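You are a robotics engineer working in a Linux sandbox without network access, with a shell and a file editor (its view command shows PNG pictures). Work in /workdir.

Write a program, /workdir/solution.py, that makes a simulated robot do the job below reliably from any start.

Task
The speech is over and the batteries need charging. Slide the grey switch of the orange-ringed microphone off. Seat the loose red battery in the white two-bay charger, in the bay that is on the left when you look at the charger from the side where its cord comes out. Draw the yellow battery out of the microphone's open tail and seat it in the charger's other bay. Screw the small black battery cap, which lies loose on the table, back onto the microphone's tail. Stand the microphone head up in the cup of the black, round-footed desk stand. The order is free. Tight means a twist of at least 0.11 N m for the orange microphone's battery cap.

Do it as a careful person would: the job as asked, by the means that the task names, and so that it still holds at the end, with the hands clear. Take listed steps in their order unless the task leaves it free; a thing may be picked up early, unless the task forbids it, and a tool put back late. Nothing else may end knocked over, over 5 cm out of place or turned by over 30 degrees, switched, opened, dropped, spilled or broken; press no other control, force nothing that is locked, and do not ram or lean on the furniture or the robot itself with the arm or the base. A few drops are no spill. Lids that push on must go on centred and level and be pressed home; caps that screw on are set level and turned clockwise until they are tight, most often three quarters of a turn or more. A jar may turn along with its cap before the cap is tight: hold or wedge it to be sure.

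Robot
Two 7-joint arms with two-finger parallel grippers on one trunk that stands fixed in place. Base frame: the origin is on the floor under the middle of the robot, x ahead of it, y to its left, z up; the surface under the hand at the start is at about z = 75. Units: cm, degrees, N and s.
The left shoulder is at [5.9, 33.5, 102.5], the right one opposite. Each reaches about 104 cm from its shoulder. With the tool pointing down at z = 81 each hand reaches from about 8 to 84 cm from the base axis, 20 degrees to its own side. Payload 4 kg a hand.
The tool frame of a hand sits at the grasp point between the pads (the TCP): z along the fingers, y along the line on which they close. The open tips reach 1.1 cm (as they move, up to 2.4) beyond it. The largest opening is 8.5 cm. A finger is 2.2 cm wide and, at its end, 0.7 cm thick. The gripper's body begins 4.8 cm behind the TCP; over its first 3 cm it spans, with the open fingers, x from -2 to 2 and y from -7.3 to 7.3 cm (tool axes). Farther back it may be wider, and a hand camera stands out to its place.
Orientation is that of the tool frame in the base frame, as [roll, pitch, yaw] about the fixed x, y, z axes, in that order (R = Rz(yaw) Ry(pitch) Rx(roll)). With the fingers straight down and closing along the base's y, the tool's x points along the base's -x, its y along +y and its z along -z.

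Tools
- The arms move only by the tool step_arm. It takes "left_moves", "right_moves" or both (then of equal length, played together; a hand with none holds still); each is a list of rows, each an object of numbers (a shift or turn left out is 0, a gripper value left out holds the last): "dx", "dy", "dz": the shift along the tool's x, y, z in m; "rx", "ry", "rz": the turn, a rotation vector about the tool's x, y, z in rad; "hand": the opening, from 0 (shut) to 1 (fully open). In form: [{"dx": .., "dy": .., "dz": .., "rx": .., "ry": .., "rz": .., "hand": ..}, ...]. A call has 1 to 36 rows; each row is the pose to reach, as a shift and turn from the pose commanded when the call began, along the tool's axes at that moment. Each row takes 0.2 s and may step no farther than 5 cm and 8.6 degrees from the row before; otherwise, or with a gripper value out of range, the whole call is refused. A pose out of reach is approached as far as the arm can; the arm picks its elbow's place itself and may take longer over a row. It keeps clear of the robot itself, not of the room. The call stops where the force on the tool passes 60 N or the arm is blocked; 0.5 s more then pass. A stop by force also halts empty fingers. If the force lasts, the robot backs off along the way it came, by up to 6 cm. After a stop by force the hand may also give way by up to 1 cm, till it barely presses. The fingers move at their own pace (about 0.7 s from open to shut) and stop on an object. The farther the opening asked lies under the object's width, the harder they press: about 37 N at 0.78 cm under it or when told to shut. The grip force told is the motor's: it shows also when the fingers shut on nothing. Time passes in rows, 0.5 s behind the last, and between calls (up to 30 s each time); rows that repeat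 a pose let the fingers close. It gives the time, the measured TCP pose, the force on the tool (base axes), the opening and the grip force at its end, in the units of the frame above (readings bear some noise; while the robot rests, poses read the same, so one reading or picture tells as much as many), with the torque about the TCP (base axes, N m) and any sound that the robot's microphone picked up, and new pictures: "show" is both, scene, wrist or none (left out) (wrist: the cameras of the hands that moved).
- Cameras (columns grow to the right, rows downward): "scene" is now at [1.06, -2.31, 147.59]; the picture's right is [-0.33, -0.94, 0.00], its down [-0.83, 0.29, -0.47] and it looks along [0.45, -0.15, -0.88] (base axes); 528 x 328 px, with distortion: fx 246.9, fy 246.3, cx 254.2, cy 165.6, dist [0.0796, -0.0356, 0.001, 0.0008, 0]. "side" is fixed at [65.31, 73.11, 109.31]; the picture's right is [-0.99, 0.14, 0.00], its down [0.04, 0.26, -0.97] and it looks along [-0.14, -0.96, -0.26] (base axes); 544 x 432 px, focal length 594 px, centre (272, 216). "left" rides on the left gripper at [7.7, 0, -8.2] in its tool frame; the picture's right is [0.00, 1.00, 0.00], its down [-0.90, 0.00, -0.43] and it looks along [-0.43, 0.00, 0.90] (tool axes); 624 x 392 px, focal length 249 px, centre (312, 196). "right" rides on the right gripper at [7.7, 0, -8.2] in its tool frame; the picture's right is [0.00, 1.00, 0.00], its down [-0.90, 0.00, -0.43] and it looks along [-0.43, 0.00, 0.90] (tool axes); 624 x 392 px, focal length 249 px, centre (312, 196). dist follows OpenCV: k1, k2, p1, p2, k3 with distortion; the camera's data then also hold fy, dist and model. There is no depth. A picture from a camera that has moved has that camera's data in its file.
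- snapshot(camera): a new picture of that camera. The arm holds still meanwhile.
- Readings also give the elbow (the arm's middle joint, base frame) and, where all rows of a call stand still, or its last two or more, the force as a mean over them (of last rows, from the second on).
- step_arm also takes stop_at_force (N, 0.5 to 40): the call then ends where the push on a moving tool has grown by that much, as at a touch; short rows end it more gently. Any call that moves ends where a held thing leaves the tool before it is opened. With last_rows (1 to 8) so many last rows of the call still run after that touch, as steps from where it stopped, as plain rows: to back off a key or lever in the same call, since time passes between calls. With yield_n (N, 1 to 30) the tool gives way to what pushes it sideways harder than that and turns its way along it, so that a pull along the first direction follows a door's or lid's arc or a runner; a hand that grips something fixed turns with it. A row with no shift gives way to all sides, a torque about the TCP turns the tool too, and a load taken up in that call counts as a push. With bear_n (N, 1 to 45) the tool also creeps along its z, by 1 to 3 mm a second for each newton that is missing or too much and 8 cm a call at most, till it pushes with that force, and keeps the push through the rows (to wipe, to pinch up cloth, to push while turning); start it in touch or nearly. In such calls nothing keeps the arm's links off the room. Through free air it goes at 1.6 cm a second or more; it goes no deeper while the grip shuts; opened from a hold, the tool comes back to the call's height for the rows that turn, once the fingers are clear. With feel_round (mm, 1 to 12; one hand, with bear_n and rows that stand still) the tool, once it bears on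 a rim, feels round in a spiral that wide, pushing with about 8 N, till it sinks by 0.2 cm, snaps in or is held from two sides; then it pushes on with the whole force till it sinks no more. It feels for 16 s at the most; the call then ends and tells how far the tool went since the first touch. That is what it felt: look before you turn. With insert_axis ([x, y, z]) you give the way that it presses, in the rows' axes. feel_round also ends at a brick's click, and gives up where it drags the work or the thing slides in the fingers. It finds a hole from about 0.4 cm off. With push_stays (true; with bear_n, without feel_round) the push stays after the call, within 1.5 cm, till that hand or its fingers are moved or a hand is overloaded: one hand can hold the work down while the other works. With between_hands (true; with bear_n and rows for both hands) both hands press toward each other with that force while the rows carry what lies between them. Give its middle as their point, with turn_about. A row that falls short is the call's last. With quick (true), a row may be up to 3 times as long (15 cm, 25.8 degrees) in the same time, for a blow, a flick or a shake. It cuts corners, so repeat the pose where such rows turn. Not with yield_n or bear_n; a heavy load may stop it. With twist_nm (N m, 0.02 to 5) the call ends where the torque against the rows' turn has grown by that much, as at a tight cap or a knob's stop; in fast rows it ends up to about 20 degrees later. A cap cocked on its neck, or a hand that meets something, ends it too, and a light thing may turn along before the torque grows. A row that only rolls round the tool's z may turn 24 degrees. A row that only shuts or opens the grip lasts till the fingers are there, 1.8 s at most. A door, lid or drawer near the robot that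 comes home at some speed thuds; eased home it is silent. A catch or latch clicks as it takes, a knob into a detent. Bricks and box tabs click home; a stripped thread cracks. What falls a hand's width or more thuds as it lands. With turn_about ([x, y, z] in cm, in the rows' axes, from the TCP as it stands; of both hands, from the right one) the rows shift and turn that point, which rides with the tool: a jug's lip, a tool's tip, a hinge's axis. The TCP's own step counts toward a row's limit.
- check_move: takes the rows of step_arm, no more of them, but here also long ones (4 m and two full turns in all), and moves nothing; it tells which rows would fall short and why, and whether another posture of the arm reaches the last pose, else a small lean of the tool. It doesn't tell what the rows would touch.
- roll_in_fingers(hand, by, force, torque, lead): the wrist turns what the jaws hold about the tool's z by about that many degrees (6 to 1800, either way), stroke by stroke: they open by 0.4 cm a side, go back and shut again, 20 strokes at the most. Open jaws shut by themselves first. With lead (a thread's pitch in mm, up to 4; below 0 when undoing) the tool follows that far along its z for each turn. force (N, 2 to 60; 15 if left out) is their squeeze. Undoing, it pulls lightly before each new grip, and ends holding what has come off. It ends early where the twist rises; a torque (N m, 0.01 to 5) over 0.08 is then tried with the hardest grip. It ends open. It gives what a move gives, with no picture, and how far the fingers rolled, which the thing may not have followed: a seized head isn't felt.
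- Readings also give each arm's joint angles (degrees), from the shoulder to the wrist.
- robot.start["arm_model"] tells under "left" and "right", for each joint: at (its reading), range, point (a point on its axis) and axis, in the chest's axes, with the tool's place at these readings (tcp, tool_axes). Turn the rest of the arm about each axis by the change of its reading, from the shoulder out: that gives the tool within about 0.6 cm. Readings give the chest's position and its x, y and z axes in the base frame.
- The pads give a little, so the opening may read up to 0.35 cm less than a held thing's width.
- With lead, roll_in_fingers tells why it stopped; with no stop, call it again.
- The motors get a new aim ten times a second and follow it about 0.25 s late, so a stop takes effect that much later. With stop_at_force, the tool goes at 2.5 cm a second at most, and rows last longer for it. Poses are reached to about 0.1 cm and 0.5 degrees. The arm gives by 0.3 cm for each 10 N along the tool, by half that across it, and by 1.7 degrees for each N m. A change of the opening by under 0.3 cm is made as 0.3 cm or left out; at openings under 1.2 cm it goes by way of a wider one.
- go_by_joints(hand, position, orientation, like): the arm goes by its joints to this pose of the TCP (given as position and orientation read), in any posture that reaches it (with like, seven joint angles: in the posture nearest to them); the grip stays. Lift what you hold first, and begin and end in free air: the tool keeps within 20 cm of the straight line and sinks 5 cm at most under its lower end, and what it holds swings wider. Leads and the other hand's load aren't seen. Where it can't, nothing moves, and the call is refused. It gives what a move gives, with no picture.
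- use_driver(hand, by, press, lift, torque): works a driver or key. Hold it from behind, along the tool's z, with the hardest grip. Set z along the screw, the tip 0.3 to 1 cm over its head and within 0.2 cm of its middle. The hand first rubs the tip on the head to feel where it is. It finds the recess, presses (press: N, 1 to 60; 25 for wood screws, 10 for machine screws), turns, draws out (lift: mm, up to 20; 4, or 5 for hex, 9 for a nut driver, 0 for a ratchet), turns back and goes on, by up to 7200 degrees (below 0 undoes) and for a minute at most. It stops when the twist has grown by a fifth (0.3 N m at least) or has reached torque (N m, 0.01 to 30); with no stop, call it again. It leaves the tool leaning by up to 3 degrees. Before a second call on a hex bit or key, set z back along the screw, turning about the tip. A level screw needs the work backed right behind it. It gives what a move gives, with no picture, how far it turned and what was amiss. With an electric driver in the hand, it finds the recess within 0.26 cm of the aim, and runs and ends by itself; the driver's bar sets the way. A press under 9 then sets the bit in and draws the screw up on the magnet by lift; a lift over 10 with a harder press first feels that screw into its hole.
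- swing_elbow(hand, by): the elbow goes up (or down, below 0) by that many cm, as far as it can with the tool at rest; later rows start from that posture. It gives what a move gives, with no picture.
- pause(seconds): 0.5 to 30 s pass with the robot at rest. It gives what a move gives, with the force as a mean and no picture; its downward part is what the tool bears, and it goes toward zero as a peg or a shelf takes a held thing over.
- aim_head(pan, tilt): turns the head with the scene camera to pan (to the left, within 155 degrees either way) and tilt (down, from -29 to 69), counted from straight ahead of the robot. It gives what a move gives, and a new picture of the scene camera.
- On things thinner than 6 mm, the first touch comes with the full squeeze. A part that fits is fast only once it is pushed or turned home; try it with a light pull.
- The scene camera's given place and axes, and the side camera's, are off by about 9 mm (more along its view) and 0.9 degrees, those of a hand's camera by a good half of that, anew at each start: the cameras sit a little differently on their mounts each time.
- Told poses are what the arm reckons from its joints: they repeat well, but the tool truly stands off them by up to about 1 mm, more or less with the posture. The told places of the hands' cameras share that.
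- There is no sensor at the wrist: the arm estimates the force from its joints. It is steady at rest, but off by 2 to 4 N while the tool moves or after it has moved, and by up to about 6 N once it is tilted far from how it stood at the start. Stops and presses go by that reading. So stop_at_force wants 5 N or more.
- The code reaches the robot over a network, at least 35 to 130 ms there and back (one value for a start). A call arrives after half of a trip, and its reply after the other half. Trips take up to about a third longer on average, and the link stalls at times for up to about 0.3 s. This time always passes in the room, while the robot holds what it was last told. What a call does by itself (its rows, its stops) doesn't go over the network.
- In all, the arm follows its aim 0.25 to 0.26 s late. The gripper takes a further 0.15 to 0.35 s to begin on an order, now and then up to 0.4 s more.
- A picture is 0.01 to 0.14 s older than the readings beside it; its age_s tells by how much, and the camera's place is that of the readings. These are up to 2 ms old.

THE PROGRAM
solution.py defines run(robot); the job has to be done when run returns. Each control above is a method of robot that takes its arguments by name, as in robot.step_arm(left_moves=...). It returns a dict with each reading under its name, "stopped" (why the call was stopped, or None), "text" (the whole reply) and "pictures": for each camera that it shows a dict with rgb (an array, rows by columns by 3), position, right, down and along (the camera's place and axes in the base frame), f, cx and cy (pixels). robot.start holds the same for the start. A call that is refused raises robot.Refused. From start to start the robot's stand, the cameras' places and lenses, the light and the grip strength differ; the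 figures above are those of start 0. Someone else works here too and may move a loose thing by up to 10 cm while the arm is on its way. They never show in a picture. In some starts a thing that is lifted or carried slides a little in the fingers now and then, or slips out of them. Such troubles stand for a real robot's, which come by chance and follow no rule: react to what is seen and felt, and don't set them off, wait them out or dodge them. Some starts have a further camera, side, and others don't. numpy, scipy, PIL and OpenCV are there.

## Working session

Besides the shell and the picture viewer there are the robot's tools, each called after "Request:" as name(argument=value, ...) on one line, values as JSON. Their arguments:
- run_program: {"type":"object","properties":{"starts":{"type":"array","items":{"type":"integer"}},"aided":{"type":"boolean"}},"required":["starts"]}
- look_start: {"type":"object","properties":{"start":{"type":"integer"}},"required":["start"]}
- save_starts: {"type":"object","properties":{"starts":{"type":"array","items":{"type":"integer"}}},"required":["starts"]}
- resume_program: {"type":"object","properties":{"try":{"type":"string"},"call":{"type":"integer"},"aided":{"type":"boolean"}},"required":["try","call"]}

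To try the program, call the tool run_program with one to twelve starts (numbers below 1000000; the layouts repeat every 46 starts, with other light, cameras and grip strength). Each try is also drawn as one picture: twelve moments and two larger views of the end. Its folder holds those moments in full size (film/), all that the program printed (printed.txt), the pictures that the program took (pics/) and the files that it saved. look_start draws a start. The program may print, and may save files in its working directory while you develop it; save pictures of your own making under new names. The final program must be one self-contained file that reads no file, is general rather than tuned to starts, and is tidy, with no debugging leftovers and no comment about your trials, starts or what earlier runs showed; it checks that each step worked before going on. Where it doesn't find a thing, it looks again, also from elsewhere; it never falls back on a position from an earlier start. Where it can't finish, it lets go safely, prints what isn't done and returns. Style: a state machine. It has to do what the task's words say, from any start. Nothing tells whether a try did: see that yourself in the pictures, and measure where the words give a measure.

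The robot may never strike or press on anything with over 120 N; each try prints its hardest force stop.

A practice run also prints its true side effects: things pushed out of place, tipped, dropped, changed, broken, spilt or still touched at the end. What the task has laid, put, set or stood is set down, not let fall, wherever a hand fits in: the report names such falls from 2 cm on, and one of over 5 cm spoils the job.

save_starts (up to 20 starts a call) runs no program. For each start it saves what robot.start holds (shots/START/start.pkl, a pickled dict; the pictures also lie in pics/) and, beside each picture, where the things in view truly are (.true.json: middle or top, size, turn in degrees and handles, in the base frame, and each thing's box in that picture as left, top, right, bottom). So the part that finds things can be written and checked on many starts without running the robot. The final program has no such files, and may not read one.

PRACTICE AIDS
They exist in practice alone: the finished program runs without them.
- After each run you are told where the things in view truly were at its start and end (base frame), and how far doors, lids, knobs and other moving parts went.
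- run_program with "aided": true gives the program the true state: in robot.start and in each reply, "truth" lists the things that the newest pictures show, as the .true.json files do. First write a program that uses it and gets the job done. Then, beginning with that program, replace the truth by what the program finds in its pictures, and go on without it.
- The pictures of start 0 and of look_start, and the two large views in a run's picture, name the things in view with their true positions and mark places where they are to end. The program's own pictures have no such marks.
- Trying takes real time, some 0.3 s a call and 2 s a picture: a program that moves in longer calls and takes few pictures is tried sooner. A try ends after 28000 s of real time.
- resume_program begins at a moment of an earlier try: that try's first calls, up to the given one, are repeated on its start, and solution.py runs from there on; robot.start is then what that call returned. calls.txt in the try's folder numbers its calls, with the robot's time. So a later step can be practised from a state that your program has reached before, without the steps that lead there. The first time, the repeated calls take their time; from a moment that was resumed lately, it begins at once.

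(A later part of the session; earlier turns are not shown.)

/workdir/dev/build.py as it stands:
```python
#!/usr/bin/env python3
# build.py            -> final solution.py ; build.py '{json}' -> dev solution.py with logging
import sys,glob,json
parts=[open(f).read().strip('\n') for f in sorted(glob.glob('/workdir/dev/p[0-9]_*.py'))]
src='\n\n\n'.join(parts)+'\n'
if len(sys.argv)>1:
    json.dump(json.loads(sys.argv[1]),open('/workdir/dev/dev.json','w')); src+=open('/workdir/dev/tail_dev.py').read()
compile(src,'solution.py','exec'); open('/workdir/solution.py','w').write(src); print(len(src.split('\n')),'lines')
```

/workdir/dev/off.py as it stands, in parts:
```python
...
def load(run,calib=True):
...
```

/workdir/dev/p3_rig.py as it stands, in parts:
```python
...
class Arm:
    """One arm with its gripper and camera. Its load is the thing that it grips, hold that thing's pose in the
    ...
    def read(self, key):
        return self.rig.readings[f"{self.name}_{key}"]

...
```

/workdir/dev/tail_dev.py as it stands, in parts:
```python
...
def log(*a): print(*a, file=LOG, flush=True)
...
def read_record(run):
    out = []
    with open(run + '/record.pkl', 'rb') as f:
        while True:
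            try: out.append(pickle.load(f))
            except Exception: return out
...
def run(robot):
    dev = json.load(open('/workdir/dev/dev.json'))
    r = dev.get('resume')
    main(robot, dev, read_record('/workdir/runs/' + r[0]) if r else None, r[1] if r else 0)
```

```bash
cd /workdir/dev; for r in 032_start21 032_start24 032_start27 031_start11; do echo $r; grep '===' ../runs/$r/log.txt | sed 's/=== //; s/, cpu [0-9]*//' | tr '\n' ' '; echo; done; ./lg 032_start24 set_cap 170 30
```

```text
032_start21
look (call 0) choose (call 26) switch_off (call 26) choose (call 51) take_cell (call 51) seat_cell (call 59) press_cell (call 72) choose (call 82) draw_cell (call 82) choose (call 111) take_cell (call 111) seat_cell (call 121) press_cell (call 134) choose (call 144) stage_cap (call 144) choose (call 158) erect_microphone (call 158) set_cap (call 173) tighten_cap (call 194) stand_microphone (call 212) check_stand (call 230) 
032_start24
look (call 0) choose (call 26) switch_off (call 26) choose (call 51) take_cell (call 51) seat_cell (call 59) press_cell (call 72) choose (call 82) draw_cell (call 82) choose (call 111) take_cell (call 111) seat_cell (call 119) press_cell (call 132) choose (call 142) stage_cap (call 142) choose (call 157) erect_microphone (call 157) set_cap (call 172) tighten_cap (call 193) stand_microphone (call 212) check_stand (call 230) 
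032_start27
look (call 0) choose (call 26) switch_off (call 26) choose (call 51) take_cell (call 51) seat_cell (call 59) press_cell (call 72) choose (call 82) draw_cell (call 82) choose (call 111) take_cell (call 111) seat_cell (call 119) press_cell (call 132) choose (call 142) stage_cap (call 142) choose (call 157) erect_microphone (call 157) set_cap (call 172) tighten_cap (call 193) stand_microphone (call 212) check_stand (call 230) 
031_start11
look (call 0) choose (call 26) switch_off (call 26) choose (call 51) take_cell (call 51) recover (call 59) look (call 61) choose (call 91) take_cell (call 91) recover (call 98) look (call 100) choose (call 128) take_cell (call 128) recover (call 135) look (call 137) choose (call 165) take_cell (call 165) recover (call 172) look (call 174) choose (call 202) take_cell (call 202) recover (call 209) look (call 211) choose (call 239) take_cell (call 239) 
=== set_cap (call 172, cpu 19)
#173 t=330 step L [58.79, 8.02, 84.05] [-180, 0, 6] F=[-0.1, -1.1, -0.2] w=5.72 
   TRUTH d microphone [50.8, -7.0, 84.9] 72.0 15
   confirm(True,[0.06 0.  ]) battery cap pics [174] score 0.54 p=[58.81  7.85 76.8 ] z=[-0.  0. -1.] x=[ 1.  0. -0.]
#175 t=331 step L [58.86, 7.9, 84.05] [180, 0, 6] F=[-0.1, -0.4, -0.5] w=5.72 
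#176 t=336 step stop=8 L [58.81, 7.95, 79.0] [-180, 0, 6] F=[-0.3, -0.8, 2.3] w=5.72 
#177 t=337 step L [58.81, 7.95, 79.02] [-180, 0, 6] F=[-0.2, -0.7, 2.3] w=3.28 
#178 t=338 step L [58.79, 7.93, 81.04] [180, 0, 6] F=[-0.4, -0.8, 0.0] w=3.28 
#179 t=341 step L [50.21, -1.54, 104.81] [165, 0, 6] F=[1.5, -0.3, -0.2] w=3.28 
#180 t=342 step L [50.24, -1.53, 104.68] [165, 0, 6] F=[1.4, -0.6, 0.0] w=3.28 
   TRUTH  battery cap [50.3, -2.1, 102.6] -179.0 15
   confirm(True,[0.05 0.02]) microphone pics [181, 182] score 0.20 p=[50.48 -4.28 94.79] z=[ 0.03 -0.26 -0.96] x=[ 0.1  -0.96  0.26]
   hold right p=[7.56 0.   0.98] z=[-1.  0. -0.] 
   confirm(True,[0.06 0.28]) battery cap pics [181, 182] score 0.34 p=[ 50.31  -2.06 102.52] z=[ 0.03 -0.26 -0.97] x=[1.   0.   0.03]
   hold left p=[ 0.   -0.06  2.2 ] z=[0. 0. 1.] 
#183 t=344 step L [50.34, -3.1, 99.62] [164, 0, 6] F=[0.9, -0.5, 0.2] w=3.28 
   TRUTH  battery cap [50.4, -3.7, 97.5] -180.0 16
   confirm(True,[0.01 0.13]) microphone pics [184, 185] score 0.19 p=[50.47 -4.28 94.78] z=[ 0.03 -0.26 -0.96] x=[ 0.1  -0.96  0.27]
   hold right p=[7.55 0.   0.99] z=[-1. -0. -0.] 
   confirm(True,[0.1  0.54]) battery cap pics [184, 185] score 0.38 p=[50.41 -3.72 97.53] z=[ 0.02 -0.27 -0.96] x=[1.   0.   0.02]
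   hold left p=[0.01 0.03 2.16] z=[-0.01  0.    1.  ] 
#186 t=346 step L [50.3, -2.94, 99.28] [164, 0, 6] F=[-0.5, -0.4, 0.1] w=3.28 
   TRUTH  battery cap [50.4, -3.5, 97.1] -180.0 16
   confirm(True,[0.01 0.08]) microphone pics [187, 188] score 0.19 p=[50.47 -4.27 94.77] z=[ 0.03 -0.27 -0.96] x=[ 0.1  -0.96  0.27]
   hold right p=[7.55 0.   1.  ] z=[-1.  0. -0.] 
   confirm(True,[0.07 0.1 ]) battery cap pics [187, 188] score 0.38 p=[50.36 -3.57 97.13] z=[ 0.03 -0.27 -0.96] x=[1.   0.   0.03]
   hold left p=[-0.02  0.02  2.22] z=[-0. -0.  1.] 
#189 t=349 step L [50.33, -3.1, 98.92] [164, 0, 6] F=[-0.4, -0.3, -1.3] w=3.28 
#190 t=352 step stop=6 L [50.41, -3.37, 97.95] [165, 0, 6] F=[-1.5, -0.7, -0.3] w=3.28 TOUCH
#191 t=357 step bear=5 L [50.41, -3.48, 97.82] [-166, -8, -145] F=[-0.4, 2.4, 4.6] w=3.28 
```

```bash
cd /workdir/dev; cat > patch/slip.py <<'E'
# lets the load fall once, part way through a move
_run0 = Arm.run
def _slip_run(self, poses, opening=None, **options):
    S = DEV.get('slip')
    if S and self.load and S[0] in self.load.name and self.rig.robot.k >= S[1] and opening is None and not options:
        DEV['slip'] = None
        n = max(1, int(len(poses) * S[2]))
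        _run0(self, poses[:n]); log('SIMULATED SLIP')
        _run0(self, [self.aim], self.opening + 1.5); _run0(self, [self.aim] * 2); _run0(self, [self.aim], 0)
        return _run0(self, poses[n:]) if poses[n:] else None
    return _run0(self, poses, opening, **options)
Arm.run = _slip_run
E
python3 - <<'E'
s=open('tail_dev.py').read()
s=s.replace('''    r = dev.get('resume')
''','''    for case in dev.get('cases', []):
        reply = [x[2] for x in read_record('/workdir/runs/' + case['resume'][0])[1:case['resume'][1] + 1] if isinstance(x[2], dict) and 'left_position' in x[2]][-1]
        if all(np.allclose(reply[k], robot.start[k], atol=0.06) for k in ('left_position', 'right_position', 'left_joint angles', 'right_joint angles')): dev.update(case); print('case', case); break
    else: assert not dev.get('cases'), 'no case fits'
    r = dev.get('resume')
''')
open('tail_dev.py','w').write(s)
E
./build.py '{"setbacks":4,"truth":["cell","battery cap","orange-ringed","desk stand"],"patch":["slip.py"],"cases":[{"resume":["031_start11",61],"stop":"draw_cell"},{"resume":["032_start24",178],"slip":["cap",178,0.3]},{"resume":["032_start27",182],"slip":["cap",182,0.3]}]}'; ./lg 032_start24 erect_mic 150 22 | cut -c1-150
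```

```text
2042 lines
=== erect_microphone (call 157, cpu 17)
#158 t=301 step R [57.68, 6.34, 97.04] [-180, -20, 54] F=[1.0, -0.5, -0.4] w=4.46 
#161 t=307 step R [64.31, -13.49, 82.8] [-180, 3, 88] F=[0.7, -1.4, -2.1] w=5.98 
   way right no 2/21 cost 0.81 cpu 0.6
   TRUTH  battery cap [58.8, 7.8, 76.8] -180.0 0
   confirm(True,[0.12 0.17]) microphone pics [162] score 0.35 p=[64.57 -6.   76.54] z=[-0.03 -1.    0.05] x=[0.   0.05 1.  ]
#163 t=308 step R [64.3, -13.48, 82.82] [-180, 3, 88] F=[1.5, -1.7, -0.3] w=5.98 
#164 t=313 step stop=8 R [64.35, -13.46, 77.92] [-180, 3, 88] F=[-0.4, 0.8, -0.8] w=5.98 
#165 t=314 step R [64.33, -13.46, 77.96] [-180, 3, 88] F=[-0.5, 1.3, -0.9] w=3.53 
#168 t=321 step L [58.81, 15.96, 97.01] [180, 0, 6] F=[-0.7, 0.5, 0.3] w=5.72 
   way left no 0/5 cost 0.66 cpu 0.2
#170 t=322 step R [64.36, -13.46, 80.45] [180, 3, 88] F=[1.0, -0.1, -3.6] w=3.53 
#171 t=325 step R [50.78, -7.24, 90.38] [-180, -75, 96] F=[0.6, 0.5, -4.3] w=3.53 
#172 t=328 step stop=6 R [50.79, -7.22, 87.8] [-180, -75, 96] F=[0.3, 1.5, 0.2] w=3.53 TOUCH
=== set_cap (call 172, cpu 19)
#173 t=330 step L [58.79, 8.02, 84.05] [-180, 0, 6] F=[-0.1, -1.1, -0.2] w=5.72 
   TRUTH d microphone [50.8, -7.0, 84.9] 72.0 15
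   confirm(True,[0.06 0.  ]) battery cap pics [174] score 0.54 p=[58.81  7.85 76.8 ] z=[-0.  0. -1.] x=[ 1.  0. -0.]
#175 t=331 step L [58.86, 7.9, 84.05] [180, 0, 6] F=[-0.1, -0.4, -0.5] w=5.72 
#176 t=336 step stop=8 L [58.81, 7.95, 79.0] [-180, 0, 6] F=[-0.3, -0.8, 2.3] w=5.72 
#177 t=337 step L [58.81, 7.95, 79.02] [-180, 0, 6] F=[-0.2, -0.7, 2.3] w=3.28 
#178 t=338 step L [58.79, 7.93, 81.04] [180, 0, 6] F=[-0.4, -0.8, 0.0] w=3.28 
```

Request:
resume_program(try="031_start11", call=61, aided=true)

```text
start 11: the program ran to its end; ended at 284 s after 78 calls; force stops 0; side effects: none; picture: runs/034_start11/film.png
truly, at the start (base frame, cm): orange microphone switch middle [65.0, -21.9, 79.3], slid to 1.0 (shut 0.0, open 1.0); rechargeable cell middle [60.4, 2.5, 75.7], turned -170.0 degrees; right charger bay top [48.0, 6.7, 76.8], turned 90.0 degrees; rechargeable cell middle [65.0, -12.0, 76.6], turned -90.0 degrees; left charger bay top [48.0, 1.3, 76.8], turned 90.0 degrees; orange-ringed microphone middle [65.0, -21.3, 77.1], turned -90.0 degrees; cup of the desk stand top [82.0, 10.0, 77.0], turned 180.0 degrees; timer plug middle [30.0, -20.0, 79.2], turned 180.0 degrees; cell charger middle [48.0, 4.0, 76.5], turned 90.0 degrees; reset key middle [46.0, -41.2, 80.8], slid to -0.0 (shut 0.0, open 0.2); charger cord middle [33.2, 6.3, 76.5]; timer cord middle [34.0, -29.9, 76.5]; charger plug middle [30.0, -10.0, 79.2], turned 180.0 degrees; applause cassette middle [53.2, 21.0, 75.6], turned -90.0 degrees; start and stop key middle [46.0, -45.8, 80.8], slid to -0.0 (shut 0.0, open 0.2); pen pot middle [32.0, 27.0, 79.9], turned 180.0 degrees
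truly, at the end (base frame, cm): orange microphone switch middle [66.6, -20.9, 79.0], slid to -0.0 (shut 0.0, open 1.0); rechargeable cell middle [48.5, 6.6, 77.5], turned -91.0 degrees; right charger bay top [48.4, 6.7, 76.8], turned 89.0 degrees; rechargeable cell middle [65.5, -11.9, 76.4], turned -172.0 degrees; left charger bay top [48.3, 1.3, 76.8], turned 89.0 degrees; orange-ringed microphone middle [65.7, -21.3, 77.1], turned -171.0 degrees; cup of the desk stand top [82.0, 10.0, 77.0], turned 180.0 degrees; ballot box lid middle [35.1, 45.0, 89.5], turned to -0.0 degrees (shut 0.0, open 105.0); ballot box middle [35.0, 45.0, 82.0], turned 90.0 degrees; reset key middle [46.0, -41.2, 80.8], slid to -0.0 (shut 0.0, open 0.2); start and stop key middle [46.0, -45.8, 80.8], slid to -0.0 (shut 0.0, open 0.2); pen pot middle [32.0, 27.0, 79.9], turned 180.0 degrees; timer cord middle [34.0, -29.9, 76.5]; speech timer middle [43.0, -51.0, 79.3], turned 90.0 degrees; timer power switch middle [50.9, -41.6, 77.5], slid to 0.0 (shut 0.0, open 1.2); timer plug middle [30.0, -20.0, 79.2], turned 180.0 degrees
truly, parts that move: orange microphone switch slides from 0 (shut) to 10 (open) mm: 10 at the start, -0 to 10 on the way, -0 at the end; reset key slides from 0 (shut) to 2 (open) mm: -0 at the start, -0 to -0 on the way, -0 at the end; start and stop key slides from 0 (shut) to 2 (open) mm: -0 at the start, -0 to -0 on the way, -0 at the end; timer power switch slides from 0 (shut) to 12 (open) mm: 0 at the start, 0 to 0 on the way, 0 at the end; speech length dial turns from 0 (shut) to 180 (open) degrees: 0 at the start, 0 to 0 on the way, 0 at the end; ink pad lid turns from 0 (shut) to 175 (open) degrees: 175 at the start, 175 to 175 on the way, 175 at the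 end; ballot box lid turns from 0 (shut) to 105 (open) degrees: -0 at the start, -0 to -0 on the way, -0 at the end
case {'resume': ['031_start11', 61], 'stop': 'draw_cell'}
Setback in TAKE_CELL: the red battery is not where it was.
Not done: moving the yellow battery from the microphone to the charger.
Not done: screwing the battery cap on.
Not done: standing the microphone in the desk stand.
```

Request:
resume_program(try="032_start24", call=178, aided=true)

```text
start 24: the program ran to its end; ended at 624 s after 125 calls; force stops 0; side effects: none; picture: runs/035_start24/film.png
truly, at the start (base frame, cm): orange microphone switch middle [65.0, -16.9, 79.3], slid to 1.0 (shut 0.0, open 1.0); rechargeable cell middle [60.4, 7.5, 75.7], turned -170.0 degrees; right charger bay top [48.0, 11.7, 76.8], turned 90.0 degrees; rechargeable cell middle [65.0, -7.0, 76.6], turned -90.0 degrees; left charger bay top [48.0, 6.3, 76.8], turned 90.0 degrees; orange-ringed microphone middle [65.0, -16.3, 77.1], turned -90.0 degrees; cup of the desk stand top [82.0, 15.0, 77.0], turned 180.0 degrees; reset key middle [46.0, -36.2, 80.8], slid to -0.0 (shut 0.0, open 0.2); start and stop key middle [46.0, -40.8, 80.8], slid to -0.0 (shut 0.0, open 0.2); timer cord middle [34.0, -24.9, 76.5]; speech timer middle [43.0, -46.0, 79.3], turned 90.0 degrees; timer plug middle [30.0, -15.0, 79.2], turned 180.0 degrees; pen pot middle [32.0, 32.0, 79.9], turned 180.0 degrees; charger cord middle [33.2, 11.3, 76.5]; speech length dial middle [46.0, -54.8, 81.4], turned to 0.0 degrees (shut 0.0, open 180.0); cell charger middle [48.0, 9.0, 76.5], turned 90.0 degrees
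truly, at the end (base frame, cm): orange microphone switch middle [82.1, 12.8, 89.6], slid to -0.0 (shut 0.0, open 1.0); rechargeable cell middle [48.7, 11.6, 77.5], turned 90.0 degrees; right charger bay top [48.7, 11.8, 76.8], turned 90.0 degrees; rechargeable cell middle [48.8, 6.2, 77.5], turned -90.0 degrees; left charger bay top [48.7, 6.4, 76.8], turned 90.0 degrees; orange-ringed microphone middle [82.1, 15.0, 89.8], turned 90.0 degrees; cup of the desk stand top [82.0, 15.0, 77.0], turned 180.0 degrees; rubber stamp middle [66.0, 20.0, 78.8], turned -90.0 degrees; orange microphone's battery cap middle [82.1, 15.0, 78.8], turned -22.0 degrees; ink pad middle [64.6, 37.0, 75.7], turned 180.0 degrees; microphone desk stand middle [82.0, 15.0, 79.8], turned 180.0 degrees; ink pad lid middle [57.4, 37.0, 75.5], turned to 175.0 degrees (shut 0.0, open 175.0); applause cassette middle [53.2, 26.0, 75.6], turned -90.0 degrees; cell charger middle [48.7, 9.1, 76.5], turned 90.0 degrees; attendance card middle [66.0, 53.0, 75.0], turned 90.0 degrees; voting card middle [49.0, 40.0, 75.2], its own corners [[52.1, 35.9, 75.0], [51.5, 44.4, 75.0], [46.0, 44.0, 75.0], [46.6, 35.6, 75.0]], 100% lying open
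truly, parts that move: orange microphone switch slides from 0 (shut) to 10 (open) mm: 10 at the start, -0 to 10 on the way, -0 at the end; reset key slides from 0 (shut) to 2 (open) mm: -0 at the start, -0 to -0 on the way, -0 at the end; start and stop key slides from 0 (shut) to 2 (open) mm: -0 at the start, -0 to -0 on the way, -0 at the end; speech length dial turns from 0 (shut) to 180 (open) degrees: 0 at the start, 0 to 0 on the way, 0 at the end; ink pad lid turns from 0 (shut) to 175 (open) degrees: 175 at the start, 175 to 175 on the way, 175 at the end; ballot box lid turns from 0 (shut) to 105 (open) degrees: -0 at the start, -0 to -0 on the way, -0 at the end; timer power switch slides from 0 (shut) to 12 (open) mm: 0 at the start, 0 to 0 on the way, 0 at the end
case {'resume': ['032_start24', 178], 'slip': ['cap', 178, 0.3]}
Setback in SET_CAP: the battery cap does not sit in the fingers as it should.
```

Request:
resume_program(try="032_start27", call=182, aided=true)

```text
start 27: the program ran to its end; ended at 776 s after 184 calls; force stops 0; side effects: none; picture: runs/036_start27/film.png
truly, at the start (base frame, cm): orange microphone switch middle [70.0, -16.9, 79.3], slid to 1.0 (shut 0.0, open 1.0); rechargeable cell middle [65.4, 7.5, 75.7], turned -170.0 degrees; right charger bay top [53.0, 11.7, 76.8], turned 90.0 degrees; rechargeable cell middle [70.0, -7.0, 76.6], turned -90.0 degrees; left charger bay top [53.0, 6.3, 76.8], turned 90.0 degrees; orange-ringed microphone middle [70.0, -16.3, 77.1], turned -90.0 degrees; cup of the desk stand top [87.0, 15.0, 77.0], turned 180.0 degrees; reset key middle [51.0, -36.2, 80.8], slid to -0.0 (shut 0.0, open 0.2); start and stop key middle [51.0, -40.8, 80.8], slid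 to -0.0 (shut 0.0, open 0.2); timer plug middle [35.0, -15.0, 79.2], turned 180.0 degrees; timer cord middle [39.0, -24.9, 76.5]; timer power switch middle [55.9, -36.6, 77.5], slid to 0.0 (shut 0.0, open 1.2); charger plug middle [35.0, -5.0, 79.2], turned 180.0 degrees; speech timer middle [48.0, -46.0, 79.3], turned 90.0 degrees; charger cord middle [38.2, 11.3, 76.5]; speech length dial middle [51.0, -54.8, 81.4], turned to 0.0 degrees (shut 0.0, open 180.0)
truly, at the end (base frame, cm): orange microphone switch middle [85.2, 13.8, 89.6], slid to -0.0 (shut 0.0, open 1.0); rechargeable cell middle [53.6, 11.6, 77.6], turned 90.0 degrees; right charger bay top [53.6, 11.7, 76.8], turned 89.0 degrees; rechargeable cell middle [53.5, 6.2, 77.5], turned 89.0 degrees; left charger bay top [53.5, 6.3, 76.8], turned 89.0 degrees; orange-ringed microphone middle [86.9, 15.1, 89.8], turned 36.0 degrees; cup of the desk stand top [87.0, 15.0, 77.0], turned 180.0 degrees; rubber stamp middle [71.0, 20.0, 78.8], turned -90.0 degrees; orange microphone's battery cap middle [86.9, 15.1, 78.8], turned 161.0 degrees; microphone desk stand middle [87.0, 15.0, 79.7], turned 180.0 degrees; ink pad middle [69.6, 37.0, 75.7], turned 180.0 degrees; ink pad lid middle [62.4, 37.0, 75.5], turned to 175.0 degrees (shut 0.0, open 175.0); applause cassette middle [58.2, 26.0, 75.6], turned -90.0 degrees; cell charger middle [53.5, 9.0, 76.5], turned 89.0 degrees; attendance card middle [71.0, 53.0, 75.0], turned 90.0 degrees; voting card middle [54.0, 40.0, 75.2], its own corners [[57.1, 35.9, 75.0], [56.5, 44.4, 75.0], [51.0, 44.0, 75.0], [51.6, 35.6, 75.0]], 100% lying open
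truly, parts that move: orange microphone switch slides from 0 (shut) to 10 (open) mm: 10 at the start, -0 to 10 on the way, -0 at the end; reset key slides from 0 (shut) to 2 (open) mm: -0 at the start, -0 to -0 on the way, -0 at the end; start and stop key slides from 0 (shut) to 2 (open) mm: -0 at the start, -0 to -0 on the way, -0 at the end; timer power switch slides from 0 (shut) to 12 (open) mm: 0 at the start, 0 to 0 on the way, 0 at the end; speech length dial turns from 0 (shut) to 180 (open) degrees: 0 at the start, 0 to 0 on the way, 0 at the end; ink pad lid turns from 0 (shut) to 175 (open) degrees: 175 at the start, 175 to 175 on the way, 175 at the end; ballot box lid turns from 0 (shut) to 105 (open) degrees: -0 at the start, -0 to -0 on the way, -0 at the end
case {'resume': ['032_start27', 182], 'slip': ['cap', 182, 0.3]}
Setback in SET_CAP: the battery cap does not sit in the fingers as it should.
```

```bash
cd /workdir/dev; ls ../runs | tail -4; sed -n '/#61 /,$p' ../runs/034_start11/log.txt | grep -v 'go_b' | cut -c1-165 | grep -v '^#[678][0-9] ' | head -70
```

```text
033_start29
034_start11
035_start24
036_start27
=== look (call 61, cpu 16)
#90 t=184 step R [53.92, -13.37, 92.31] [180, -26, -50] F=[0.0, 1.7, 0.1] w=8.53 q=[20, 37, -28, 89, 46, 68, -116] 
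   search charger pics 8 score 0.28 p=[48.12  3.97 75.  ] z=[0. 0. 1.] x=[ 1. -0.  0.]
   search desk stand pics 8 score 0.49 p=[82.1   9.94 75.  ] z=[0. 0. 1.] x=[1. 0. 0.]
   search microphone pics 8 score 0.28 p=[ 65.47 -10.99  76.56] z=[ 0.03 -1.    0.05] x=[-0.    0.05  1.  ]
   search red battery pics 8 score 0.34 p=[54.75  9.08 75.82] z=[ 0.22 -0.98  0.01] x=[0.1  0.03 0.99]
   search battery cap pics 8 score 0.55 p=[75.09 -7.06 76.78] z=[ 0.  0. -1.] x=[1. 0. 0.]
=== choose (call 91, cpu 26)
=== free_cell (call 91, cpu 26)
#95 t=206 step L [54.24, 8.92, 82.34] [179, 6, 12] F=[0.2, 1.4, 1.3] w=5.89 q=[6, 52, -36, 78, 26, 62, -56] 
   way left no 3/6 cost 3.18 cpu 0.2
   confirm(True,[0.05 0.08]) red battery pics [96] score 0.44 p=[54.78  9.12 75.82] z=[ 0.22 -0.98  0.01] x=[0.1  0.03 0.99]
#97 t=208 step L [54.26, 9.08, 82.38] [179, 6, 12] F=[0.7, 1.0, 0.6] w=5.89 q=[5, 52, -36, 78, 26, 62, -56] 
#98 t=212 step stop=8 L [54.27, 9.05, 77.38] [179, 6, 12] F=[-1.0, 0.7, 0.3] w=5.89 q=[6, 56, -33, 80, 27, 56, -57] 
#99 t=214 step L [54.28, 9.04, 77.39] [179, 6, 12] F=[-0.9, 0.5, 0.6] w=5.05 q=[6, 56, -33, 80, 27, 56, -57] 
#101 t=215 step L [54.22, 9.01, 80.35] [179, 6, 12] F=[-0.5, 0.9, -0.5] w=5.05 q=[6, 54, -35, 79, 27, 60, -57] 
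#102 t=216 step L [57.14, 7.49, 80.14] [180, 0, 13] F=[-1.0, 0.0, 0.2] w=5.05 q=[10, 54, -32, 76, 30, 58, -60] 
#103 t=219 step stop=6 L [57.11, 7.52, 77.33] [180, 0, 13] F=[-0.1, -0.2, 0.2] w=5.05 q=[11, 56, -30, 78, 31, 55, -61] stopped in row 13 (left hand): the force on th
#104 t=220 step L [57.1, 7.51, 77.32] [180, 0, 13] F=[0.0, -0.6, -0.1] w=6.32 q=[11, 56, -30, 78, 31, 55, -61] 
#105 t=222 step L [57.09, 7.48, 81.35] [180, 0, 13] F=[1.1, 0.5, 1.1] w=6.32 q=[10, 53, -32, 76, 29, 59, -59] 
=== take_cell (call 105, cpu 26)
#106 t=224 step L [57.08, 7.48, 97.03] [180, 0, 13] F=[0.5, 0.5, 0.3] w=6.32 q=[10, 43, -35, 63, 24, 80, -54] 
#109 t=231 step L [57.71, 7.6, 82.6] [-180, 0, -78] F=[0.3, 0.2, -0.1] w=2.4 q=[7, 55, -40, 74, 36, 64, 27] 
   way left no 0/6 cost 0.33 cpu 0.3
   TRUTH rgeable cell [57.3, 7.5, 75.7] 13.0 90
   confirm(True,[0.43 0.04]) red battery pics [110] score 0.45 p=[57.36  7.55 75.7 ] z=[ 0.22 -0.98  0.  ] x=[0. 0. 1.]
#111 t=232 step L [57.25, 7.5, 82.48] [-180, 0, -78] F=[0.5, 0.4, -0.1] w=2.4 q=[7, 54, -40, 75, 36, 63, 27] 
#112 t=236 step stop=8 L [57.21, 7.51, 77.51] [-180, 0, -78] F=[0.2, 0.6, 1.5] w=2.4 q=[8, 58, -37, 77, 38, 57, 25] 
#113 t=238 step L [57.2, 7.52, 77.5] [-180, 0, -78] F=[0.3, 0.4, 1.3] w=1.43 q=[8, 58, -37, 77, 38, 57, 25] 
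=== seat_cell (call 113, cpu 27)
#115 t=239 step L [57.23, 7.52, 81.02] [-180, 0, -78] F=[-0.3, 1.5, -1.1] w=1.43 q=[7, 55, -39, 76, 36, 61, 27] 
#116 t=243 step L [48.03, 6.66, 82.73] [-180, 0, 180] F=[1.4, 0.4, -0.6] w=1.43 q=[-2, 56, -62, 93, 54, 65, 106] 
#117 t=244 step L [47.96, 6.69, 81.53] [-180, 0, 180] F=[1.0, -0.3, -1.2] w=1.43 q=[-1, 57, -61, 93, 55, 64, 105] 
   TRUTH rgeable cell [48.0, 6.7, 79.7] -90.0 90
   confirm(True,[0.06 0.32]) charger pics [118] score 0.38 p=[48.12  4.04 75.  ] z=[0. 0. 1.] x=[-1. -0.  0.]
   confirm(True,[0.1 0.6]) red battery pics [118] score 0.39 p=[48.05  6.7  79.82] z=[-1.    0.    0.01] x=[0.01 0.   1.  ]
   hold left p=[ 0.04 -0.    1.76] z=[ 1.    0.   -0.01] 
#119 t=245 step L [47.9, 6.67, 81.14] [-180, -10, 180] F=[0.0, 0.2, 0.4] w=1.43 q=[-1, 63, -63, 84, 48, 72, 113] 
#120 t=248 step stop=6 L [47.93, 6.72, 80.2] [-180, -9, 180] F=[0.2, 0.6, 1.4] w=1.43 q=[-1, 63, -62, 84, 49, 71, 113] stopped in row 12 (left hand): the force on th
#121 t=248 step L [47.91, 6.72, 80.4] [-180, -9, 180] F=[0.0, 0.3, 0.2] w=1.43 q=[-1, 63, -62, 84, 49, 72, 113] 
#122 t=254 step stop=9 L [48.35, 6.69, 80.13] [-180, -1, 180] F=[0.5, 0.2, -0.1] w=1.43 q=[-1, 59, -60, 92, 55, 63, 106] 
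#123 t=254 step stop=9 L [48.31, 6.69, 80.02] [-180, 1, 180] F=[0.6, 0.1, 0.9] w=1.43 q=[0, 58, -59, 94, 56, 62, 104] 
#124 t=258 step stop=22 L [48.31, 6.64, 79.71] [-180, 1, 180] F=[-4.8, 3.5, 22.1] w=1.43 q=[0, 58, -59, 94, 57, 61, 104] 
#125 t=259 step L [48.35, 6.62, 79.72] [-180, 1, 180] F=[0.0, 0.4, 0.4] w=2.67 q=[0, 58, -59, 94, 57, 61, 104] 
#126 t=260 step L [48.37, 6.69, 81.17] [-180, 1, 180] F=[0.7, 0.1, 0.6] w=2.67 q=[0, 57, -60, 93, 55, 63, 105] 
=== press_cell (call 126, cpu 27)
#128 t=261 step L [51.05, 6.62, 84.6] [180, 0, 180] F=[0.4, 1.0, 1.4] w=0.0 q=[-1, 56, -61, 86, 52, 69, 111] 
   way left no 0/2 cost -0.25 cpu 0.1
#129 t=262 step L [51.01, 6.62, 84.53] [180, 0, 180] F=[0.4, 0.9, 1.3] w=0.0 q=[-1, 56, -61, 86, 52, 69, 111] 
   TRUTH rgeable cell [48.5, 6.6, 77.9] -90.0 91
   TRUTH cell charger [48.4, 4.0, 76.5] 89.0 0
   confirm(True,[0.29 1.02]) charger pics [130] score 0.57 p=[48.4   4.06 75.  ] z=[0. 0. 1.] x=[-1.    0.02  0.  ]
#131 t=263 step L [48.38, 6.7, 81.81] [180, 0, 179] F=[-0.7, 0.6, 0.1] w=0.0 q=[0, 57, -60, 92, 54, 64, 107] 
#132 t=268 step stop=24 L [48.44, 6.58, 80.57] [180, 0, 179] F=[-0.3, 0.5, 2.0] w=0.0 q=[0, 58, -59, 92, 55, 63, 106] stopped in row 19 (left hand): the force on the
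#133 t=269 step L [48.43, 6.77, 81.81] [180, 0, 179] F=[0.2, 0.6, -0.3] w=0.0 q=[0, 56, -60, 92, 54, 64, 107] 
#134 t=273 step stop=6 L [48.37, 6.66, 80.6] [180, 0, 179] F=[0.0, 0.2, 0.9] w=0.0 q=[0, 57, -59, 93, 54, 63, 106] stopped in row 16 (left hand): the force on the to
#135 t=274 step L [51.38, 6.59, 84.54] [180, 0, 179] F=[0.0, 0.6, -1.1] w=0.0 q=[0, 56, -60, 85, 51, 69, 113] 
   TRUTH rgeable cell [48.5, 6.6, 77.5] -91.0 90
=== choose (call 136, cpu 27)
=== draw_cell (call 136, cpu 27)
#137 t=276 step L [51.42, 6.6, 88.52] [180, 0, 179] F=[1.2, 0.2, -0.9] w=0.0 q=[-1, 53, -62, 82, 48, 73, 115] 
#138 t=277 step L [51.39, 6.67, 96.94] [180, 0, 179] F=[-0.1, 0.0, 0.1] w=0.0 q=[-1, 48, -66, 75, 44, 84, 119] 
```

```bash
cd /workdir/dev; for r in 035_start24 036_start27; do echo == $r; sed -n '/SIMULATED/,$p' ../runs/$r/log.txt | grep -E '===|SETB|SIMUL|battery cap|MOVED|SLID' | cut -c1-150 | head -48; done
```

```text
== 035_start24
SIMULATED SLIP
   TRUTH  battery cap [58.9, 6.7, 76.8] -176.0 0
!!! SETBACK the battery cap does not sit in the fingers as it should
=== recover (call 186, cpu 22)
=== look (call 197, cpu 22)
   search battery cap pics 8 score 0.45 p=[58.91  6.74 76.78] z=[ 0.  0. -1.] x=[1. 0. 0.]
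=== choose (call 228, cpu 29)
=== erect_microphone (call 228, cpu 29)
=== set_cap (call 242, cpu 31)
   confirm(True,[0.04 0.  ]) battery cap pics [244] score 0.54 p=[58.89  6.71 76.78] z=[ 0.  0. -1.] x=[1. 0. 0.]
   TRUTH  battery cap [50.4, -2.2, 102.6] -176.0 15
   confirm(True,[0.06 0.14]) battery cap pics [251, 252] score 0.33 p=[ 50.4   -2.15 102.57] z=[ 0.03 -0.26 -0.97] x=[1.   0.01 0.03]
   TRUTH  battery cap [50.4, -3.7, 97.5] -176.0 16
   TRUTH  battery cap [50.4, -3.7, 97.4] -176.0 16
   confirm(True,[0.09 0.83]) battery cap pics [254, 255] score 0.32 p=[50.44 -3.75 97.46] z=[ 0.01 -0.27 -0.96] x=[ 1.   -0.01  0.01]
   TRUTH  battery cap [50.5, -3.5, 97.2] -176.0 16
   confirm(True,[0.07 0.76]) battery cap pics [257, 258] score 0.36 p=[50.54 -3.58 97.18] z=[ 0.04 -0.27 -0.96] x=[1.   0.   0.04]
=== tighten_cap (call 263, cpu 36)
   TRUTH  battery cap [50.5, -4.1, 95.7] 33.0 16
   confirm(True,[0.08 0.14]) battery cap pics [265, 266] score 0.41 p=[50.51 -4.06 95.66] z=[ 0.03 -0.28 -0.96] x=[ 0.1  -0.96  0.28]
   TRUTH  battery cap [50.6, -4.1, 95.5] -177.0 16
   confirm(True,[0.21 0.3 ]) battery cap pics [272, 273] score 0.42 p=[50.53 -4.04 95.48] z=[ 0.03 -0.29 -0.96] x=[ 0.1  -0.95  0.29]
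   TRUTH  battery cap [50.5, -4.0, 95.4] -179.0 16
   confirm(True,[0.3  0.43]) battery cap pics [279, 280] score 0.42 p=[50.52 -4.01 95.38] z=[ 0.03 -0.29 -0.96] x=[ 0.1  -0.95  0.29]
=== stand_microphone (call 281, cpu 39)
   TRUTH  battery cap [50.5, -4.0, 95.4] -179.0 17
   TRUTH  battery cap [82.1, 14.9, 88.3] -22.0 180
=== check_stand (call 299, cpu 41)
   TRUTH  battery cap [82.1, 15.0, 78.8] -22.0 180
== 036_start27
SIMULATED SLIP
   TRUTH  battery cap [59.0, -6.7, 76.8] -148.0 180
!!! SETBACK the battery cap does not sit in the fingers as it should
=== recover (call 189, cpu 25)
=== look (call 200, cpu 25)
   search battery cap pics 8 score 0.38 p=[58.96 -6.66 76.78] z=[0. 0. 1.] x=[1. 0. 0.]
=== choose (call 231, cpu 32)
=== stage_cap (call 231, cpu 32)
   confirm(True,[0.08 0.  ]) battery cap pics [235] score 0.52 p=[59.04 -6.64 76.78] z=[0. 0. 1.] x=[1. 0. 0.]
=== choose (call 244, cpu 33)
=== stage_cap (call 244, cpu 33)
   TRUTH  battery cap [51.2, -2.1, 76.7] 165.0 90
   confirm(True,[0.21 0.28]) battery cap pics [250] score 0.55 p=[50.99 -1.99 76.64] z=[-0.26 -0.97  0.  ] x=[ 0.89 -0.24  0.39]
=== look (call 260, cpu 35)
   TRUTH  battery cap [50.3, -1.3, 76.8] -27.0 0
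   search battery cap pics 8 score 0.47 p=[50.29 -1.26 76.78] z=[ 0.  0. -1.] x=[1. 0. 0.]
=== choose (call 290, cpu 42)
=== erect_microphone (call 290, cpu 42)
=== set_cap (call 304, cpu 43)
   confirm(True,[0.11 0.  ]) battery cap pics [306] score 0.49 p=[50.18 -1.25 76.78] z=[ 0.  0. -1.] x=[1. 0. 0.]
   TRUTH  battery cap [56.6, -10.2, 102.6] -26.0 15
   confirm(True,[0.07 0.24]) battery cap pics [313, 314] score 0.52 p=[ 56.52 -10.21 102.64] z=[-0.05 -0.26 -0.97] x=[ 1.   -0.01 -0.05]
   TRUTH  battery cap [56.2, -11.7, 97.4] -26.0 15
   confirm(True,[0.04 0.53]) battery cap pics [316, 317] score 0.37 p=[ 56.17 -11.65  97.36] z=[-0.05 -0.26 -0.97] x=[ 1.   -0.01 -0.05]
   TRUTH  battery cap [56.2, -11.9, 97.2] -26.0 15
   confirm(True,[0.04 0.14]) battery cap pics [319, 320] score 0.37 p=[ 56.19 -11.83  97.14] z=[-0.05 -0.25 -0.97] x=[ 1.   -0.01 -0.05]
=== tighten_cap (call 326, cpu 49)
   TRUTH  battery cap [56.0, -12.2, 95.7] -177.0 15
   confirm(True,[0.3  2.23]) battery cap pics [328, 329] score 0.38 p=[ 56.02 -12.11  95.73] z=[-0.02 -0.27 -0.96] x=[-0.2  -0.94  0.27]
   TRUTH  battery cap [56.0, -12.1, 95.5] -25.0 16
   confirm(True,[0.36 2.77]) battery cap pics [335, 336] score 0.36 p=[ 56.03 -12.11  95.49] z=[-0.02 -0.28 -0.96] x=[-0.21 -0.94  0.27]
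   TRUTH  battery cap [56.0, -12.2, 95.5] -25.0 16
   confirm(True,[0.35 2.95]) battery cap pics [342, 343] score 0.32 p=[ 56.02 -12.09  95.49] z=[-0.02 -0.28 -0.96] x=[-0.21 -0.94  0.28]
=== stand_microphone (call 344, cpu 52)
   TRUTH  battery cap [86.8, 15.0, 88.4] 161.0 179
=== check_stand (call 362, cpu 54)
   TRUTH  battery cap [86.9, 15.1, 78.8] 161.0 180
```

```bash
cd /workdir/dev; awk 'length>120 {print FILENAME":"FNR": "$0}' p[0-9]_*.py | sed 's/_[a-z]*.py//'
```

```text
p3:161:         return [pose for i, (a, b) in enumerate(legs) for pose in between(a, b, extra_roll * (i == longest), step, angle)]
p4:185:             trials = np.clip(np.vstack([best, trials + random.normal(size=trials.shape) * pixel * 0.7 * spread]), -1.3, 1.3)
p4:205:                 count[i:i + tile, j:j + tile] += sample(clear, pixels, cv2.INTER_NEAREST).mean(0).reshape(block.shape[:2])
p5:75:             apart = np.concatenate([(a.on_level(u, TABLE) - b.on_level(v, TABLE))[:, :2].ravel() for a, u, b, v in matches])
p6:104:             rated = [sorted([(self.likeness(guess, pictures), guess) for guess in group], key=first)[-2:] for group in groups]
p6:125:             found += [(scores[grid.index(spot)], pose.at(at_height(spot, pose.p[2]))) for spot in peaks(scores, grid, 3)]
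p6:255:         yield [[Pose(at_height(spot, TABLE), turn(Z, a)) for a in range(0, 180, 15)] for spot in spots], on_level(1.5, 12)
p7:43:     return np.vstack([fingers, lattice((-2, -span, -7.8), (2, span, -4.8), 2), lattice((4, -2.3, -10), (9.7, 2.3, -7.3), 2),
p8:119:                                [cost + self.hindrance(room, tool, opening) for tool, cost in zip(tools, costs)], opening)
p9:151:         _, grip, _ = self.hands.approach([arm], self.microphone, lambda room: [(grip, [], i / 2) for i, grip in enumerate(grips)],
p9:170:             return microphone.pose @ gripping(12.7 * Z + 1.9 * spoke, axes_from(-spoke, side * np.cross(spoke, Z)), 0, 0)
p9:176:         side = sides[self.hands.set_out([pusher], plans, [self.hands.room(microphone).crowding(plan, 0) for plan in plans], 0).number]
p9:244:         arm, grip, _ = hands.approach(hands.arms, cell, lambda room: [(grip, [], 0) for grip in grips[width]], width + 1)
p9:331:         """Whether the cap stands mouth down, with room round it, where the tail's arm can take it from straight above."""
p9:381:         return gripping(microphone.to_world((centre - 1.72) * Z), axes_from(microphone.z, heading(yaw)), CAP_DEPTH, self.cap.width)
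p9:406:                 route = room.route(microphone.pose @ MICROPHONE_GRIP, erect, load_bulk(microphone, MICROPHONE_GRIP.inverse()))
p9:423:             room = Room(np.maximum(self.hands.clutter, relief([Placed(self.microphone.shape, erect)])), [self.stand, self.charger])
p9:443:             return Pose(microphone.pose.to_world(centre * Z), tool.R) @ Pose(worker.hold.p, swing(Z, worker.hold.z)).inverse()
p9:487:             if not cap.confirm(pictures, slides(0.6, cap.pose.z) + slides(0.15, cap.pose.x, cap.pose.y) + pivots(6, cap.pose.x, cap.pose.y)):
p9:520:                     route = room.route(microphone.pose @ MICROPHONE_GRIP, stood, load_bulk(microphone, MICROPHONE_GRIP.inverse()), roll)
```

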